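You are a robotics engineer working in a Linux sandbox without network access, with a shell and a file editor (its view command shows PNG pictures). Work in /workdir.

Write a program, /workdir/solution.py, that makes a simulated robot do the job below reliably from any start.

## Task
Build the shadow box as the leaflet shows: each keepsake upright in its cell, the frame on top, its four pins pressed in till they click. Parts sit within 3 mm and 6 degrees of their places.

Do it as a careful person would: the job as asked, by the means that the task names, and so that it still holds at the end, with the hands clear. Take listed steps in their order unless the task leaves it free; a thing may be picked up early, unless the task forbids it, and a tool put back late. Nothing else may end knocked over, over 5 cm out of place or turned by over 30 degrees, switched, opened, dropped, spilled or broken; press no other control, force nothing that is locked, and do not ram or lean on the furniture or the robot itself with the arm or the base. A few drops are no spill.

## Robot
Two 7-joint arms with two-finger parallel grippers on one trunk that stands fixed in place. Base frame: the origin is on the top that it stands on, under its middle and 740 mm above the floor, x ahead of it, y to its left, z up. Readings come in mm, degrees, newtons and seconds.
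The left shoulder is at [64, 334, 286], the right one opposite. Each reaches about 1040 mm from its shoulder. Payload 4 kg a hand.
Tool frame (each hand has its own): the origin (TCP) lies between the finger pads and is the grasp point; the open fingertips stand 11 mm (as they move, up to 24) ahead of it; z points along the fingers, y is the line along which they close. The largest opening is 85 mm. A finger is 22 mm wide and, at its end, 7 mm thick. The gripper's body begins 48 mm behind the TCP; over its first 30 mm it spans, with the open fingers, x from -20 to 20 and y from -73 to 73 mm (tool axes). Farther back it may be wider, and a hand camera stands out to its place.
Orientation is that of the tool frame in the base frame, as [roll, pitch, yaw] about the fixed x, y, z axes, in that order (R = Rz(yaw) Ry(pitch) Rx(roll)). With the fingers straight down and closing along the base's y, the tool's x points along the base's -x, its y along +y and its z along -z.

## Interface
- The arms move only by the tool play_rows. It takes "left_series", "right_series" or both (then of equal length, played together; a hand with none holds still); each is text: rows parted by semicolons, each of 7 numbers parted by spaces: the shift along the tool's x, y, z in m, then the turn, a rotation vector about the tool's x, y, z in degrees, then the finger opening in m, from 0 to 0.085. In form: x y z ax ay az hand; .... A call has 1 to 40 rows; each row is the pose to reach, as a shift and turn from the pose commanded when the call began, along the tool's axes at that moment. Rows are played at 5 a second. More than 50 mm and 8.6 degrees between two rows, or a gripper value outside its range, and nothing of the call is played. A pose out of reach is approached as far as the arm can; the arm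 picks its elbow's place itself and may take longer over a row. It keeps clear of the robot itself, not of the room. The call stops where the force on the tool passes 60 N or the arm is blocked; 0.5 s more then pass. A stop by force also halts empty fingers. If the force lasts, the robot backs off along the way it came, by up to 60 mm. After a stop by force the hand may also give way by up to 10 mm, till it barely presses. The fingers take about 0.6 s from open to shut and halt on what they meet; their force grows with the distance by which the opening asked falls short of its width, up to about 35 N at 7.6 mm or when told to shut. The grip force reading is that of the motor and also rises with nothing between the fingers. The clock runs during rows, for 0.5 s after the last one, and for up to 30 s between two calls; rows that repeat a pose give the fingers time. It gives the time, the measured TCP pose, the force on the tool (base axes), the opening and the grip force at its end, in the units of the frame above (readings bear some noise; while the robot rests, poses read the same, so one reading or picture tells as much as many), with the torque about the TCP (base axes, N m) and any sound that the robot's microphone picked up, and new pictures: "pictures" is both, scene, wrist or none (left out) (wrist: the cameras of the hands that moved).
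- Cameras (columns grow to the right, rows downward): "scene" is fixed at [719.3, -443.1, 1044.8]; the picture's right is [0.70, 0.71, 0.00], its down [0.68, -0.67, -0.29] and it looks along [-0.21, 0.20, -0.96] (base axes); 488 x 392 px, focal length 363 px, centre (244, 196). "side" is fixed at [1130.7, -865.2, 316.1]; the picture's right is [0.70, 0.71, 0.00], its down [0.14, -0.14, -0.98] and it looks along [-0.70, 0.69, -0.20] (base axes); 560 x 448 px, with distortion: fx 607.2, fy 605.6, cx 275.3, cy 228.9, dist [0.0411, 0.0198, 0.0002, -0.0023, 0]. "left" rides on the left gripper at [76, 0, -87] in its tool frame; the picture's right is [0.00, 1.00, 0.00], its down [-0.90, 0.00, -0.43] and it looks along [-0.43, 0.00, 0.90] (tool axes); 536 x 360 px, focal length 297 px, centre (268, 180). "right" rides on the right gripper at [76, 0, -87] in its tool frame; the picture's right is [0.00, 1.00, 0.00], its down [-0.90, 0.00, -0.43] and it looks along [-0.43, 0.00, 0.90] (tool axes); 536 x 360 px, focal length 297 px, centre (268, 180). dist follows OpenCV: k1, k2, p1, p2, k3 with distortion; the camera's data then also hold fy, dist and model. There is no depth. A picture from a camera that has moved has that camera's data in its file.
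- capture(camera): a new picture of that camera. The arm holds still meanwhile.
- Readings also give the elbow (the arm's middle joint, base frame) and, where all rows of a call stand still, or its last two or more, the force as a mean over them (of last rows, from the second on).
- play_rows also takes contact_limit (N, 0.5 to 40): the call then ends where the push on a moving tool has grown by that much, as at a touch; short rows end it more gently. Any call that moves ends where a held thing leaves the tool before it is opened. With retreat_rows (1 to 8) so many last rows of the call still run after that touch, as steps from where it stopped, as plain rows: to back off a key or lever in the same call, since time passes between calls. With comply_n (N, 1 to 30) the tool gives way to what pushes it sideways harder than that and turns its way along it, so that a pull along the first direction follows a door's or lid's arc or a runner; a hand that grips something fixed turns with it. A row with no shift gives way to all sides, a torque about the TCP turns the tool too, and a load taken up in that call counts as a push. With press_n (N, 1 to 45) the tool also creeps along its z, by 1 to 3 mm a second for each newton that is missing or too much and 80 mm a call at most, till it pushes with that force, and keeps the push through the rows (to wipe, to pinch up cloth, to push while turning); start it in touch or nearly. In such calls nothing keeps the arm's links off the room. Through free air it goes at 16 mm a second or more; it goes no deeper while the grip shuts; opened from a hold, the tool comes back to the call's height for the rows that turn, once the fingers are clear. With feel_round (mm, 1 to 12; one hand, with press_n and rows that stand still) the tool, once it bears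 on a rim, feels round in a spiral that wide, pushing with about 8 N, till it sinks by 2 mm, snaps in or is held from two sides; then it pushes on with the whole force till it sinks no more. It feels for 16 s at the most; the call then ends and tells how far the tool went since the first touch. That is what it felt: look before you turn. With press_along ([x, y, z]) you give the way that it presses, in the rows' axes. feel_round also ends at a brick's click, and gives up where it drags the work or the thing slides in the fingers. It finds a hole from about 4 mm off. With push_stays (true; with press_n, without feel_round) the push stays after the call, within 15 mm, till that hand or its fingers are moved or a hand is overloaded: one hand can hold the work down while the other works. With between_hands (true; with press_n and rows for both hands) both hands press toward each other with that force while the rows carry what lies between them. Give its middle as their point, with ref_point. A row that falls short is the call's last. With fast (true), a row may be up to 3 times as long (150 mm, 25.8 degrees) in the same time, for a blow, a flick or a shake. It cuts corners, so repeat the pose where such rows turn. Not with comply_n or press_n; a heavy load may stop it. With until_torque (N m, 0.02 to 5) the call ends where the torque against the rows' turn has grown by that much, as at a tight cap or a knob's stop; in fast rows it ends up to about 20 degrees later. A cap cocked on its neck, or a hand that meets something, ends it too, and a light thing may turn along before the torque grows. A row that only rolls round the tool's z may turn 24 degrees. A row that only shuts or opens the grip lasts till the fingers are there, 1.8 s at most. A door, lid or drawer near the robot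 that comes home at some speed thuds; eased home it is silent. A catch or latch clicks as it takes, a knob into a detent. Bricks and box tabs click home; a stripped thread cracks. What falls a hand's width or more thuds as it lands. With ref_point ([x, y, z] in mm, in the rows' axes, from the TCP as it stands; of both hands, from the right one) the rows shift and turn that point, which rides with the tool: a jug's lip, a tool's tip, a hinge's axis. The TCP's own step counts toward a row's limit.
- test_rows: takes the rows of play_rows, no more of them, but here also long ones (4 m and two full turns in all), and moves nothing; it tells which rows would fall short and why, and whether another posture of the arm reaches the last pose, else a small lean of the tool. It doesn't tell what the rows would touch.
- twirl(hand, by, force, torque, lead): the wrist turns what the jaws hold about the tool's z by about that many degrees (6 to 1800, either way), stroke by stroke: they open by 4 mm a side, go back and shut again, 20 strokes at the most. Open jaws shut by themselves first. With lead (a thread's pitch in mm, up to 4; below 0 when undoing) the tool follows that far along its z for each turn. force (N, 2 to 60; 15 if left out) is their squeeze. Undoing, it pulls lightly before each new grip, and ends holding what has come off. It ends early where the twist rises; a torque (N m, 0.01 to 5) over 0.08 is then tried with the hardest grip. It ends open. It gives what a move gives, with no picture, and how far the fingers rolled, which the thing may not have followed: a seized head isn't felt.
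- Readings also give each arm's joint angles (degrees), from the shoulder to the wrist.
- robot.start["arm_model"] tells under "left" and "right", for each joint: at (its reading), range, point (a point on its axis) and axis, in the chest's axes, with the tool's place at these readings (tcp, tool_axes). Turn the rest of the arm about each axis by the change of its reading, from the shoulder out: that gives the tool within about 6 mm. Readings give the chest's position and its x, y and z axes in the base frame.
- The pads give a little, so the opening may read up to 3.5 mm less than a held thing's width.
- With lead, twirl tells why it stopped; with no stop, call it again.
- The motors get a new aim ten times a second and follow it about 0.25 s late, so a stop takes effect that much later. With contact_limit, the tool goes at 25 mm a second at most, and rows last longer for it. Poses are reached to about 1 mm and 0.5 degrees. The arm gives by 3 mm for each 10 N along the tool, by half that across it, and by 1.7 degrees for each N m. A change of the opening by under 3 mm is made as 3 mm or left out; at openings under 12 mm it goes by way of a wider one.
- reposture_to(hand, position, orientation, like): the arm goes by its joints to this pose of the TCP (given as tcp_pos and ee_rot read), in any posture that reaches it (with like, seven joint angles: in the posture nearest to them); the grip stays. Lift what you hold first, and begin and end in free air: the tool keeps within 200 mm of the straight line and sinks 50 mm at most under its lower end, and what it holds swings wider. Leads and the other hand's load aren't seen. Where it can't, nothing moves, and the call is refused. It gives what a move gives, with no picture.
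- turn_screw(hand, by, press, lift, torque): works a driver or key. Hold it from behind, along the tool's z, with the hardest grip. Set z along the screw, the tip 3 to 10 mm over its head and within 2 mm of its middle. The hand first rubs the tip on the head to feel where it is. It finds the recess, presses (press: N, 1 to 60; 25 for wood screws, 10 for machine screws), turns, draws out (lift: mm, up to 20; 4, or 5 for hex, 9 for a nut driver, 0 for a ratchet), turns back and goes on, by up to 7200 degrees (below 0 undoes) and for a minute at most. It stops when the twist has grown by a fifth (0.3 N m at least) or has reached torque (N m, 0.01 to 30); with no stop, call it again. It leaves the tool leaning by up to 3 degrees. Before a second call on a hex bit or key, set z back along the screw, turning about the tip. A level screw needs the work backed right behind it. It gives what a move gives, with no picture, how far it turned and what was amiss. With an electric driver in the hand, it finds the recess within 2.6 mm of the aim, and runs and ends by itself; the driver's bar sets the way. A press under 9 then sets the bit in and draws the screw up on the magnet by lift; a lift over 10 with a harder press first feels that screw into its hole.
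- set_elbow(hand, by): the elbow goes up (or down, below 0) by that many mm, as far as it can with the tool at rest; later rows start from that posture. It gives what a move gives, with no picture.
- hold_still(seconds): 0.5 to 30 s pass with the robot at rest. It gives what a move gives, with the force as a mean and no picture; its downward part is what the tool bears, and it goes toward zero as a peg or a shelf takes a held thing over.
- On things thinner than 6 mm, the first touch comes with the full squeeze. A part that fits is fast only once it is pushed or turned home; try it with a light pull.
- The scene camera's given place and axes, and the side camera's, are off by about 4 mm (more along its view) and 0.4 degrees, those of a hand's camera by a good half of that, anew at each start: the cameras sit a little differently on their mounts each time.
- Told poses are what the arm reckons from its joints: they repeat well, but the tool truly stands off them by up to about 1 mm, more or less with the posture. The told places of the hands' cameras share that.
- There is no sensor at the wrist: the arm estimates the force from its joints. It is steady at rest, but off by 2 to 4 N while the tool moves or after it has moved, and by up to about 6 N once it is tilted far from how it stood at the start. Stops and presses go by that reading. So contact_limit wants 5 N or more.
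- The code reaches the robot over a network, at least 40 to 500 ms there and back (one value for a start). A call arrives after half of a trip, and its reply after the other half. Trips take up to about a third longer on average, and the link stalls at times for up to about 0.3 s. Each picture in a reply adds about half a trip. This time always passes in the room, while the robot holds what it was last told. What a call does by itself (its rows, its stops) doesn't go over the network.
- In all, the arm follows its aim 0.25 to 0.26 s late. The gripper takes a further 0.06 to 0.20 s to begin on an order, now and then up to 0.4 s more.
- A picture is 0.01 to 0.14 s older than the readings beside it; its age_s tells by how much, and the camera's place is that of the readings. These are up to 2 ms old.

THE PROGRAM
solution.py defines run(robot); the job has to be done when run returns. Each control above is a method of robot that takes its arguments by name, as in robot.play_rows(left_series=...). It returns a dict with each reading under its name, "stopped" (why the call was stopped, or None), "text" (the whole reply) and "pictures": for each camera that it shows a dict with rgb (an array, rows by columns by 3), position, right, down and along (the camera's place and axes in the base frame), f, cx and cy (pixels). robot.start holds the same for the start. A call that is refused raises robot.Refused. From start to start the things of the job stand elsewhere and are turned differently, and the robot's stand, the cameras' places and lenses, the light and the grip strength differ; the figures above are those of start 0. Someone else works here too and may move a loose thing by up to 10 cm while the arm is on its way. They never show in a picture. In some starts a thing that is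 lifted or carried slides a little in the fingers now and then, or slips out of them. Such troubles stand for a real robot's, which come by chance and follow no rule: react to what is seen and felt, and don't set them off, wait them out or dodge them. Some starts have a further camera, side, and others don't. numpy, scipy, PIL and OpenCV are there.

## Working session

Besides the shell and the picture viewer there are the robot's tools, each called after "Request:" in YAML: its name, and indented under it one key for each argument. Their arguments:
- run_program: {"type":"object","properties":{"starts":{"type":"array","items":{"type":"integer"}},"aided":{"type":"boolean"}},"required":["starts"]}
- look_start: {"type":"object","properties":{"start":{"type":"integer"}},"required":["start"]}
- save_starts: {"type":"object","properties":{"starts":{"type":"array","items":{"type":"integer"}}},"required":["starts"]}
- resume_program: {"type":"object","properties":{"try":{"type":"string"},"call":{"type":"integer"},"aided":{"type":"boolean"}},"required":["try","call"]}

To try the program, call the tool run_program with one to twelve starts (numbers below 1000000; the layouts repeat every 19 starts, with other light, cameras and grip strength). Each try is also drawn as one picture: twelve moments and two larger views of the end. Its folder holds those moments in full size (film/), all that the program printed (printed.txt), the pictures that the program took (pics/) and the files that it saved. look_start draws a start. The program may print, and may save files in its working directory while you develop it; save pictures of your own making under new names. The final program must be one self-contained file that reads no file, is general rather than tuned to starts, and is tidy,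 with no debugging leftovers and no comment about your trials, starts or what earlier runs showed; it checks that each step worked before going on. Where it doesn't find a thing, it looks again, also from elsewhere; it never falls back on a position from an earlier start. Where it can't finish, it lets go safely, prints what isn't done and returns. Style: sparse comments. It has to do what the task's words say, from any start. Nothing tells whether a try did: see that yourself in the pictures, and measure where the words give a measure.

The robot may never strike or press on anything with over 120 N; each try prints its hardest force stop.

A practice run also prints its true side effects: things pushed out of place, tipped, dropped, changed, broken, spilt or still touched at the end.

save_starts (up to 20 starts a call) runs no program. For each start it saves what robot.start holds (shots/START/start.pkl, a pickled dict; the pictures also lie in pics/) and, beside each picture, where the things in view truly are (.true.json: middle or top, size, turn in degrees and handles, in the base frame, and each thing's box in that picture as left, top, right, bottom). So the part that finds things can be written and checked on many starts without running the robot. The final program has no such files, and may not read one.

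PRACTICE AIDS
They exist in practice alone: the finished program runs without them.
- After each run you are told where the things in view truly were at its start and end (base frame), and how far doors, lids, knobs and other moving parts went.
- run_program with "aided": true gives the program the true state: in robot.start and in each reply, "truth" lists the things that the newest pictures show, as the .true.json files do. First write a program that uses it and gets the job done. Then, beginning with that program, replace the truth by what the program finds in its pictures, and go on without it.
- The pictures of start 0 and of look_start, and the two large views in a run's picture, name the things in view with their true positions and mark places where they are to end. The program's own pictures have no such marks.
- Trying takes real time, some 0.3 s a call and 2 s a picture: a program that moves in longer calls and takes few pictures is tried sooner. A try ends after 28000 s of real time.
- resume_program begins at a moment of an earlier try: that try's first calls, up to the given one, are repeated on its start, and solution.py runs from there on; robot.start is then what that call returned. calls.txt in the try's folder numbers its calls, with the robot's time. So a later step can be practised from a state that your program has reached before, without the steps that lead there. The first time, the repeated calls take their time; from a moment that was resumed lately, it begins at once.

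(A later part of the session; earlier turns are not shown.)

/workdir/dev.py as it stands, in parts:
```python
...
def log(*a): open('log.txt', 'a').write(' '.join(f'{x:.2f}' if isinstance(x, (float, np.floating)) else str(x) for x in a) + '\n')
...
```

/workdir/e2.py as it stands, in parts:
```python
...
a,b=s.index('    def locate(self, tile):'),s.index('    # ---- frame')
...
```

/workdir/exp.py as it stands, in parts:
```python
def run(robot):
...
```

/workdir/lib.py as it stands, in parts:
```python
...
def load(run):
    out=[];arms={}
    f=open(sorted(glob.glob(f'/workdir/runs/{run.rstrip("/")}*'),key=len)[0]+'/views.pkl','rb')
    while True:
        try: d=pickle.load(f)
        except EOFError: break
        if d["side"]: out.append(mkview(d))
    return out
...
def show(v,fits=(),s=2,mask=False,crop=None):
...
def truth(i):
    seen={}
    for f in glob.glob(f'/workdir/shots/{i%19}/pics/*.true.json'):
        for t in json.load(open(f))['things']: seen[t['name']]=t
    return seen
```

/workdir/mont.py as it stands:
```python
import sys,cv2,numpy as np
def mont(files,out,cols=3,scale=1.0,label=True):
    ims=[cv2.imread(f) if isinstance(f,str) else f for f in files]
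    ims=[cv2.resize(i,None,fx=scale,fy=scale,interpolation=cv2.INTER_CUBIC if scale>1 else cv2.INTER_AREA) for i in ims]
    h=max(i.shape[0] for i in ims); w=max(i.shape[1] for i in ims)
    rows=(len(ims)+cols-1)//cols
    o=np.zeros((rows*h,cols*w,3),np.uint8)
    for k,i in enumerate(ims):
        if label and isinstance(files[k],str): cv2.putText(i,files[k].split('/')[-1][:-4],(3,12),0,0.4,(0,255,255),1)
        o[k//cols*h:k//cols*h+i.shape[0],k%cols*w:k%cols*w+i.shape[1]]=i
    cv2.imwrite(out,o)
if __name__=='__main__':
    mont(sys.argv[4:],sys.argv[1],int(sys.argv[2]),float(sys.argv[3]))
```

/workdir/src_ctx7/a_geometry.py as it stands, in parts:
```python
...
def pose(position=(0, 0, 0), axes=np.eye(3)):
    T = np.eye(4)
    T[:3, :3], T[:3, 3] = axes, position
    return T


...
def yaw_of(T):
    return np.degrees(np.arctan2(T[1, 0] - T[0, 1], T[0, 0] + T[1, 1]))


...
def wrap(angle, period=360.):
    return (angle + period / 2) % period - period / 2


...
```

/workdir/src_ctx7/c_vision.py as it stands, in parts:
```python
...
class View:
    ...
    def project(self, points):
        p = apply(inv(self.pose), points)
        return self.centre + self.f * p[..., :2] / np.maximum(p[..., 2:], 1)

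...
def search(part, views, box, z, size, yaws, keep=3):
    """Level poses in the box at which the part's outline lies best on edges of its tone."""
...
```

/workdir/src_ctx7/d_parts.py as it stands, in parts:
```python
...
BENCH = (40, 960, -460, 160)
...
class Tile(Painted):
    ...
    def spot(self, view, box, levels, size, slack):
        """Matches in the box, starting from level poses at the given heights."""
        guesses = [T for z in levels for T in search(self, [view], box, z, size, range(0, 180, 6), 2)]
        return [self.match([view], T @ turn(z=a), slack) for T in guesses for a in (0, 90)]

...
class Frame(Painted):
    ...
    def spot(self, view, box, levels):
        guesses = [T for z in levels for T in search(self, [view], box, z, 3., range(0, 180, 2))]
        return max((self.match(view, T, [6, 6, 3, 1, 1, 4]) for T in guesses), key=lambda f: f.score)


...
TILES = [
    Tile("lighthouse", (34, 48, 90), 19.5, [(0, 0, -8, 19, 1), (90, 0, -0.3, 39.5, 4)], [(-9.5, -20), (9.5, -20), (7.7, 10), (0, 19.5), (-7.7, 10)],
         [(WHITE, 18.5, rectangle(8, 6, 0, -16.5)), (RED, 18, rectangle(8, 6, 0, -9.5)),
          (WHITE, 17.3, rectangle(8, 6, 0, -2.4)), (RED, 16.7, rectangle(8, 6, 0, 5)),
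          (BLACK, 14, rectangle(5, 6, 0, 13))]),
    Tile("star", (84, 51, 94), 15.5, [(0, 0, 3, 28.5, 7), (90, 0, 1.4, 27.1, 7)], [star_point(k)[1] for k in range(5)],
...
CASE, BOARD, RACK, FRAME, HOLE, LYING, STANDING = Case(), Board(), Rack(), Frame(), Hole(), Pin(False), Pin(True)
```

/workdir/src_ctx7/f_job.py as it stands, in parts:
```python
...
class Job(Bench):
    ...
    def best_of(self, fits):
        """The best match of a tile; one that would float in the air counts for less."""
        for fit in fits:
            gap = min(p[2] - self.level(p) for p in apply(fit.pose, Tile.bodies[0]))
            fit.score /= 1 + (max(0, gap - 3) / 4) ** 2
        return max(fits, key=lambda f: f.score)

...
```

```bash
cd /workdir && python3 -c "
import pickle
s=pickle.load(open('shots/0/start.pkl','rb'))
print(s['arm_model']['right']['range'], s['arm_model']['right']['point'], s['arm_model']['right']['axis'])
"; grep -h "joints allow" runs/04*/trace.txt | head -3; python3 - <<'E'
import re,glob,numpy as np
Q=[]
for f in glob.glob('/workdir/runs/04[23]*/trace.txt'):
    for l in open(f):
        m=re.search(r' q \[(.*?)\]',l)
        if m: Q.append(np.array(m.group(1).split(),float))
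Q=np.array(Q); print(Q.min(0),Q.max(0))
E
grep -h "test_rows" runs/043*/log.txt | cut -c1-220 | sed -E 's/[0-9]+/N/g' | sort | uniq -c | sort -rn | head -12; grep -c "by the joints" runs/043*/log.txt; cat runs/043_start8/calls.txt | sed -n '228,240p' | cut -c1-200
```

```text
[[-175.0, 175.0], [-126.0, 126.0], [-175.0, 175.0], [2.0, 145.0], [-175.0, 175.0], [-117.0, 117.0], [-175.0, 175.0]] [[60.0, -330.0, -128.3], [63.6, -334.0, 0.0], [135.1, -278.8, 190.1], [206.2, -214.5, 377.5], [351.7, -359.4, 340.7], [423.7, -435.0, 323.4], [423.8, -434.9, 156.0]] [[0.0, 0.0, 1.0], [-0.6655, 0.7464, 0.0], [-0.3198, -0.2851, -0.9036], [0.6054, 0.6721, -0.4263], [-0.6793, 0.7155, 0.1634], [0.7252, 0.6886, -0.0003], [0.0004, 0.0, 1.0]]
[-125.8  -70.1 -148.6    2.2  -97.8   -5.2 -166.7] [174.8 112.8 147.2 142.3  93.4 118.3 175.2]
     31   test_rows right hand would fall short: row N, N, N, N (row N: joint N, N at its end (N is at the shoulder); short by N.N mm and N.N degrees; another posture of the arm reaches the last pose)
     21   test_rows right hand would fall short: row N, N, N, N, N, N (row N: joint N, N at its end (N is at the shoulder); short by N.N mm and N.N degrees; another posture of the arm reaches the last pose)
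     15   test_rows right hand would fall short: row N, N, N, N, N, N, N (row N: joint N, N at its end (N is at the shoulder); short by N.N mm and N.N degrees; another posture of the arm reaches the last pose)
     12   test_rows right hand would fall short: row N, N, N, N, N (row N: joint N, N at its end (N is at the shoulder); short by N.N mm and N.N degrees; another posture of the arm reaches the last pose)
     12   test_rows right hand would fall short: row N, N, N (row N: joint N, N at its end (N is at the shoulder); short by N.N mm and N.N degrees; another posture of the arm reaches the last pose)
      8   test_rows right hand would fall short: row N, N, N (row N: joint N at its end (N is at the shoulder); short by N.N mm and N.N degrees; another posture of the arm reaches the last pose)
      6   test_rows right hand would fall short: row N (row N: joint N at its end (N is at the shoulder); short by N.N mm and N.N degrees; another posture of the arm reaches the last pose)
      4   test_rows right hand would fall short: row N, N, N, N, N, N, N, N (row N: joint N, N at its end (N is at the shoulder); short by N.N mm and N.N degrees; another posture of the arm reaches the last pose)
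      3   test_rows right hand would fall short: row N, N, N, N, N, N, N, N, N, N, N (row N: joint N, N at its end (N is at the shoulder); short by N.N mm and N.N degrees; another posture of the arm reaches the
      3   test_rows right hand would fall short: row N, N, N, N, N, N, N (row N: the arm would meet the robot's body; short by N.N mm and N.N degrees; another posture of the arm reaches the last pose)
      3   test_rows right hand would fall short: row N, N, N, N, N, N (row N: joint N at its end (N is at the shoulder); short by N.N mm and N.N degrees; another posture of the arm reaches the last pose)
      3   test_rows left hand would fall short: row N, N, N, N (row N: joint N at its end (N is at the shoulder); short by N.N mm and N.N degrees; another posture of the arm reaches the last pose)
runs/043_start12/log.txt:0
runs/043_start13/log.txt:0
runs/043_start14/log.txt:1
runs/043_start15/log.txt:0
runs/043_start18/log.txt:0
runs/043_start19/log.txt:0
runs/043_start3/log.txt:0
runs/043_start4/log.txt:0
runs/043_start5/log.txt:0
runs/043_start6/log.txt:0
runs/043_start8/log.txt:0
runs/043_start9/log.txt:1
228 453.1 s play_rows
229 458.8 s play_rows
230 461.0 s play_rows
231 462.1 s play_rows
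232 462.3 s capture
233 471.5 s play_rows
234 473.5 s play_rows
235 473.6 s capture
236 475.7 s play_rows
237 481.9 s play_rows
238 482.8 s play_rows
239 484.2 s play_rows
240 485.9 s play_rows
```

```bash
cd /workdir && for d in runs/043*; do echo "== $d"; grep -E "^STEP the [a-z]+ |located|  seen \[.*\] .* .* |SETBACK the" $d/log.txt | awk '/^STEP/{printf "\n%s:",substr($3,1,4)} /located/{printf " L%s",$NF} /seen/{if(NF>9)printf " s%s",$(NF-2)} /SETBACK/{printf " X"}' | tr '\n' ' ' | cut -c1-700; echo; done
```

```text
== runs/043_start12
 ligh: L0.82 s0.86 star: L0.70 s0.88 boat: L0.86 s0.91 X boat: L0.17 L0.87 s0.95 comp: L0.67 s0.68 hear: L0.72 s0.85 bott: L0.31 hous: L0.72 s0.92 phot: L0.94 s0.88 spoo: L0.98 s0.97 s0.61 s0.32 s0.36 s0.50 s0.27 X spoo: s0.60 s0.66 s0.44 s0.35 s0.56 X spoo: s0.79 s0.71 fram:

== runs/043_start13
 ligh: L0.83 s0.91 star: L0.82 s0.86 boat: L0.81 X boat: L0.12 L0.81 X boat: L0.11 L0.81 X boat: L0.12 L0.81 X boat: L0.12 L0.80 X

== runs/043_start14
 ligh: L0.84 s0.91 star: L0.82 s0.87 boat: L0.87 s0.98 comp: L0.62 s0.80 X comp: L0.31 s0.21 X comp: L0.12 L0.60 s0.77 hear: L0.82 s0.71 bott: L0.30 s0.39 s0.39 s0.24 X bott: L0.28 s0.43 s0.39 s0.20 X bott: L0.30 s0.39 s0.38 s0.38 s0.30 X bott: L0.28 s0.37 s0.36 s0.37 s0.26 s0.35 X bott: L0.30 s0.37 s0.45 s0.40 s0.28 s0.31 X

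== runs/043_start15
 ligh: L0.82 s0.95 star: L0.86 boat: L0.76 s0.94 comp: L0.59 s0.80 hear: L0.93 s0.81 s0.85 bott: L0.57 s0.88 hous: L0.67 s0.97 phot: L0.88 s0.87 spoo: L0.95 s0.98 fram:

== runs/043_start18
 ligh: L0.90 s0.93 star: L0.78 boat: L0.95 s0.83 comp: L0.64 s0.90 hear: L0.91 s0.79 bott: L0.92 hous: L0.75 s0.91 phot: L0.93 s0.87 spoo: L0.99 s0.97 fram:

== runs/043_start19
 ligh: L0.85 s0.89 star: L0.84 s0.84 boat: L0.69 s0.93 s0.94 comp: L0.69 s0.76 hear: L0.91 s0.85 bott: L0.46 hous: L0.77 s0.84 phot: L0.94 s0.96 spoo: L0.98 s0.96 fram:

== runs/043_start3
 ligh: L0.84 s0.90 star: L0.79 s0.81 boat: L0.90 s0.95 comp: L0.42 s0.62 s0.76 hear: L0.91 s0.77 bott: L0.19 L0.22 L0.11 L0.15 L0.04 L0.79 hous: L0.80 s0.93 phot: L0.96 s0.92 spoo: L0.98 s0.98 fram:

== runs/043_start4
 ligh: L0.83 s0.90 star: L0.80 s0.91 s0.86 X star: L0.38 s0.69 s0.79 s0.12 X star: boat: L0.18 L0.88 s0.87 comp: L0.58 s0.73 hear: L0.86 s0.79 bott: L0.16 L0.15 L0.31 hous: L0.67 s0.96 phot: L0.93 s0.97 spoo: L0.99 s0.97 X spoo: L0.38 s0.17 X spoo: L0.35 s0.15 X spoo: L0.23 L0.99 s0.98 fram:

== runs/043_start5
 ligh: L0.83 s0.87 star: L0.77 s0.87 boat: L0.92 s0.94 comp: L0.63 s0.74 hear: L0.88 s0.83 bott: L0.78 s0.88 hous: L0.76 s0.95 phot: L0.94 s0.97 spoo: L0.77 X spoo: L0.12 L0.64 X spoo: L0.50 s0.42 s0.44 s0.26 s0.30 s0.60 X spoo: L0.18 L0.74 X spoo: L0.12 L0.70 X

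== runs/043_start6
 ligh: L0.84 s0.96 star: L0.83 s0.89 boat: L0.80 s0.89 s0.95 comp: L0.69 s0.74 hear: L0.90 s0.87 s0.80 bott: L0.67 hous: L0.96 s0.92 s0.90 phot: L0.94 s0.90 spoo: L0.98 s0.98 fram:

== runs/043_start8
 ligh: L0.87 s0.90 star: L0.78 s0.74 boat: L0.74 s0.62 s0.88 comp: L0.62 s0.88 hear: L0.90 X hear: X hear: X hear: X hear: X

== runs/043_start9
 ligh: L0.86 s0.92 star: L0.82 s0.88 boat: L0.90 s0.88 X boat: L0.17 L0.89 s0.96 X boat: L0.17 L0.91 s0.92 comp: L0.63 s0.85 s0.70 hear: L0.91 s0.70 bott: L0.74 s0.80 hous: L0.81 s0.93 phot: L0.92 s0.96 spoo: L0.98 s0.96 fram:
```

```bash
cd /workdir && grep -n "#" runs/043_start14/log.txt | head -22; cat > t17.py <<'E'
from lib import *
import sys
from multiprocessing import Pool
def one(run):
    vs=load(run); i=int(run.split('start')[1]); t=truth(i)
    n,d=pickle.load(open(f'/workdir/runs/{run}/cp_18.pkl','rb'))
    job=Job.__new__(Job); job.__dict__.update(d); job.top=CASE
    sv=vs[:3]
    for v in sv: v.arm.correction=d['right']['correction']; v.arm.gain=d['right']['gain']
    out=[]
    for tile in TILES:
        if len(sys.argv)>2 and tile.name not in sys.argv[2:]: continue
        e=t.get(tile.name+' tile')
        if not e: continue
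        fits=[f for v in sv for f in tile.spot(v,BENCH,[9],2.,[5,5,1,1,1,8])]
        job.best_of(fits)
        good=[f for f in fits if norm(f.pose[:2,3]-e['centre'][:2])<8 and abs(wrap(yaw_of(f.pose)-e['yaw'],180 if tile.name=='spool' else 360))<12]
        bad=[f for f in fits if norm(f.pose[:2,3]-e['centre'][:2])>25]
        g=max(good,key=lambda f:f.score,default=None); b=max(bad,key=lambda f:f.score,default=None)
        out.append(f"{tile.name[:4]} {g.score if g else 0:.2f}/{b.score if b else 0:.2f}"+(f"(l{g.likeness:.2f} s{g.share:.2f})" if g and g.score<0.55 else ''))
    return run+' '+' '.join(out)
if __name__=='__main__':
    runs=[r.split('/')[-2] for r in sorted(glob.glob('/workdir/runs/'+sys.argv[1]+'*/cp_18.pkl'))]
    with Pool(2) as p:
        for l in p.imap(one,runs): print(l,flush=True)
E
OMP_NUM_THREADS=1 python3 t17.py 043
```

```text
2:    #0 find_case/scan r call 6
3:    #1 find_case/scan r call 9
4:    #2 find_case/scan r call 12
5:    #3 find_case/scan r call 15
9:    #4 look_at_case/look_at l call 20
11:    #5 calibrate/look_at l call 22
12:    #6 calibrate/look_at l call 24
13:    #7 calibrate/look_at l call 26
14:    #8 calibrate/look_at l call 28
18:    #9 look_at_case/look_at r call 33
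20:    #10 calibrate/look_at r call 35
21:    #11 calibrate/look_at r call 37
22:    #12 calibrate/look_at r call 39
23:    #13 calibrate/look_at r call 41
31:    #14 find_divider/look_at r call 43
33:    #15 fit_divider r call 45
36:    #16 square_up/hover r call 52
41:    #17 fit_divider/hover r call 58
48:    #18 find_divider/look_at r call 66
50:    #19 fit_divider r call 68
53:    #20 square_up/hover r call 75
58:    #21 fit_divider/hover r call 81
043_start12 ligh 0.82/0.14 star 0.70/0.08 boat 0.86/0.08 comp 0.65/0.19 hear 0.78/0.00 bott 0.43/0.31(l0.74 s0.72) hous 0.73/0.04 phot 0.94/0.04 spoo 0.98/0.25
043_start13 ligh 0.83/0.14 star 0.82/0.10 boat 0.81/0.13 comp 0.43/0.11(l0.64 s0.67) hear 0.86/0.27 bott 0.43/0.22(l0.78 s0.73) hous 0.72/0.05 phot 0.94/0.00 spoo 0.98/0.33
043_start14 ligh 0.84/0.15 star 0.82/0.11 boat 0.87/0.08 comp 0.62/0.14 hear 0.90/0.28 bott 0.00/0.32 hous 0.77/0.06 phot 0.94/0.00 spoo 0.00/0.31
043_start15 ligh 0.82/0.04 star 0.86/0.03 boat 0.76/0.08 comp 0.59/0.29 hear 0.93/0.11 bott 0.57/0.35 hous 0.67/0.04 phot 0.88/0.02 spoo 0.95/0.51
043_start18 ligh 0.90/0.11 star 0.78/0.01 boat 0.95/0.09 comp 0.64/0.18 hear 0.91/0.16 bott 0.92/0.16 hous 0.75/0.04 phot 0.93/0.01 spoo 0.99/0.59
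043_start19 ligh 0.85/0.13 star 0.84/0.00 boat 0.69/0.15 comp 0.69/0.16 hear 0.91/0.24 bott 0.46/0.19(l0.76 s0.79) hous 0.77/0.08 phot 0.94/0.00 spoo 0.98/0.57
043_start3 ligh 0.84/0.14 star 0.79/0.03 boat 0.90/0.07 comp 0.42/0.15(l0.67 s0.63) hear 0.91/0.05 bott 0.00/0.23 hous 0.80/0.10 phot 0.96/0.00 spoo 0.98/0.31
043_start4 ligh 0.83/0.16 star 0.80/0.01 boat 0.88/0.07 comp 0.57/0.23 hear 0.87/0.13 bott 0.28/0.27(l0.62 s1.00) hous 0.70/0.05 phot 0.93/0.00 spoo 0.97/0.27
043_start5 ligh 0.83/0.13 star 0.77/0.05 boat 0.92/0.13 comp 0.63/0.20 hear 0.88/0.27 bott 0.78/0.24 hous 0.76/0.04 phot 0.94/0.00 spoo 0.77/0.34
043_start6 ligh 0.84/0.14 star 0.83/0.06 boat 0.00/0.36 comp 0.69/0.15 hear 0.90/0.06 bott 0.67/0.34 hous 0.69/0.05 phot 0.94/0.00 spoo 0.98/0.24
043_start8 ligh 0.87/0.14 star 0.78/0.09 boat 0.74/0.18 comp 0.62/0.13 hear 0.90/0.11 bott 0.73/0.25 hous 0.86/0.08 phot 0.95/0.00 spoo 0.94/0.33
043_start9 ligh 0.86/0.15 star 0.82/0.08 boat 0.90/0.09 comp 0.61/0.14 hear 0.92/0.28 bott 0.79/0.18 hous 0.85/0.05 phot 0.93/0.00 spoo 0.94/0.33
```

```bash
cd /workdir && cat > t18.py <<'E'
from lib import *
import sys
ims=[]
for a in sys.argv[1:]:
    run,k,*names=a.split(':'); v=load(run)[int(k)]; t=truth(int(run.split('start')[1]))
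    im=show(v,s=1.5 and 2)
    for n in names:
        e=t[n+' tile']; print(run,n,e['centre'],e['yaw'])
        cv2.circle(im,tuple(int(x) for x in v.project(np.array(e['centre'],float))*2),45,(255,0,255),1)
    ims.append(cv2.resize(im,None,fx=.7,fy=.7,interpolation=cv2.INTER_AREA))
mont(ims,'v/a.png',2)
E
rm -f v/a.png; python3 t18.py 043_start14:1:bottle:spool 043_start3:1:bottle 043_start6:1:boat 043_start4:1:bottle
```

```text
043_start14 bottle [170.0, 28.0, 10.0] 102.0
043_start14 spool [118.0, -198.0, 19.0] -154.0
043_start3 bottle [152.0, 10.0, 10.0] 28.0
043_start6 boat [191.0, -311.0, 18.0] -146.0
043_start4 bottle [195.0, 38.0, 10.0] 129.0
```

View /workdir/v/a.png

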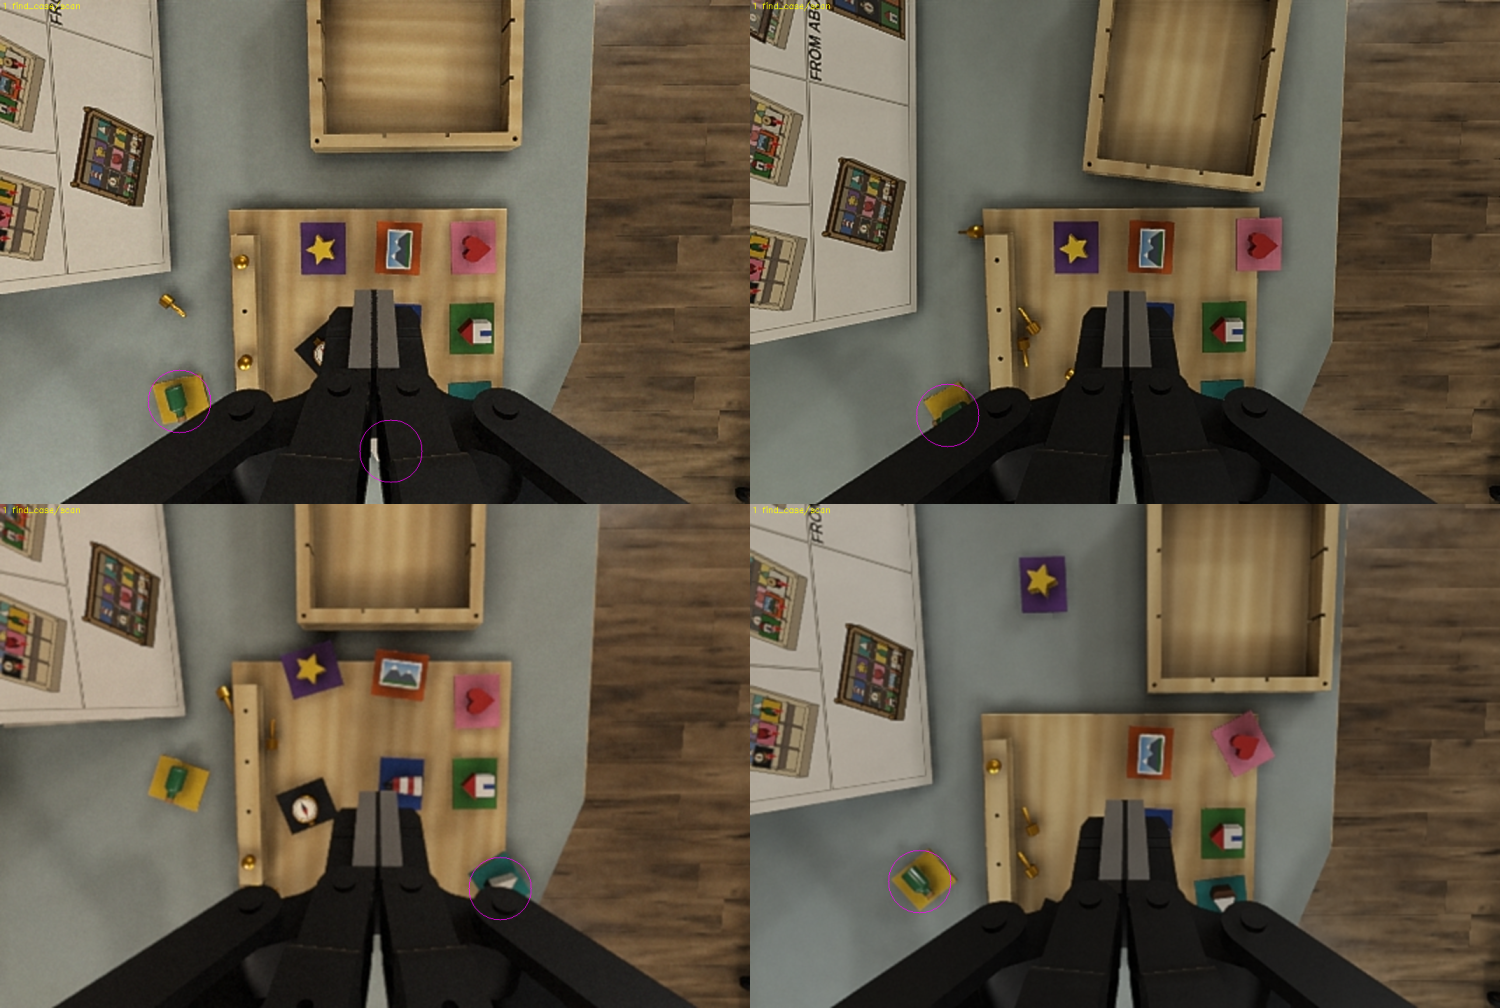

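```bash
cd /workdir && python3 - <<'E'
import glob,re,collections
D=collections.defaultdict(list)
for f in sorted(glob.glob('runs/043*/log.txt')):
    step=None
    for l in open(f):
        if l.startswith('STEP'): step=l.split()[2]
        if l.startswith('  plan'): w=l.split()[-1]; c=l.split()[-2]
        if 'gripped at' in l and step not in('long','short','frame'):
            D[step,w].append(re.search(r' w ([\d.]+)',l).group(1))
for k in sorted(D): print(k,' '.join(D[k]))
E
grep -n "gripped\|crack" runs/043_start4/log.txt | sed -n 5,9p | cut -c1-200; grep -rh "side effects" runs/043_start4/*.txt | head -3; ls runs/043_start4
```

```text
('boat', '25.60') 26.00 26.00 25.80 26.00 26.00 26.00 25.90 26.00
('boat', '33.30') 32.80 32.80 33.20 32.60
('bottle', '18') 17.60 17.90 17.50 17.50 17.70 18.00 18.10 17.70 18.00
('compass', '26') 25.50 25.70 25.50 25.50 25.50 25.50 25.50 25.60 25.50 25.50
('compass', '31') 30.80 30.80
('heart', '26') 26.00 26.00 26.00 25.90 25.80 26.00 26.00 26.00 25.80 26.00
('house', '26') 26.00 26.00 25.80 26.00 26.00 26.00 25.80 26.00
('house', '30.70') 30.80
('lighthouse', '19') 18.00 17.90 18.00 18.40 17.80 18.20 17.70 17.20 17.60 17.30 16.60 18.00
('photo', '24') 24.00 23.90 24.10 23.90 23.90 24.00 23.90 24.10 24.00
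('pin', '13') 12.80 12.80 12.80 12.80 12.80 12.80 12.80 12.80 12.80 12.40 12.90 12.90 12.90 12.90 12.90 12.90 12.90 12.90 12.90 12.90 12.90 12.90 12.90 12.70 12.80 12.80 12.80 12.80 12.80 12.90 12.90 12.90 12.80 12.80 12.80 12.80 12.80 12.80 12.80 12.80
('pin', '31') 30.80 30.80 30.80 30.40 30.80 31.20 31.20 30.90 30.80
('spool', '24') 23.50 24.00 23.70 23.40 23.60 23.70 23.50 23.50 24.00
('star', '28.50') 27.90 27.20 28.10 28.10 27.60 27.40 27.60 26.00 26.00 27.50 27.20 26.60 26.80
103:   gripped at [ 249.2 -213.1   35.7] err [ 0.9 -1.2 -0.7  0.1  0.  -0.3] F [ 1.8 -1.2  0.7] w 17.20  
122:   gripped at [502.6 -99.4  32.1] err [ 0.2 -0.3  0.2  0.1 -0.   0.1] F [-1.2  1.4  0.7] w 26.00  ['heard: crack']
172:   gripped at [ 505.  -112.1   27.6] err [ 0.   1.3 -3.6 -0.3  0.1 -0.2] F [-1.8  0.2  7.4] w 26.00  
236:   gripped at [ 192.9 -279.4   39.1] err [-0.3  0.2 -0.2 -0.   0.4  0.1] F [-0.8  1.   2.1] w 26.00  
251:   gripped at [ 146.9 -109.4   39.8] err [ 1.1  0.4 -0.3 -0.1 -0.   0.1] F [ 1.8  1.  -0.3] w 25.50  
calls.txt
cp_0.pkl
cp_1.pkl
cp_10.pkl
cp_11.pkl
cp_12.pkl
cp_13.pkl
cp_14.pkl
cp_15.pkl
cp_16.pkl
cp_17.pkl
cp_18.pkl
cp_19.pkl
cp_2.pkl
cp_20.pkl
cp_21.pkl
cp_3.pkl
cp_4.pkl
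cp_5.pkl
cp_6.pkl
cp_7.pkl
cp_8.pkl
cp_9.pkl
film
film.png
log.txt
pics
printed.txt
solution.py
trace.txt
views.pkl
```

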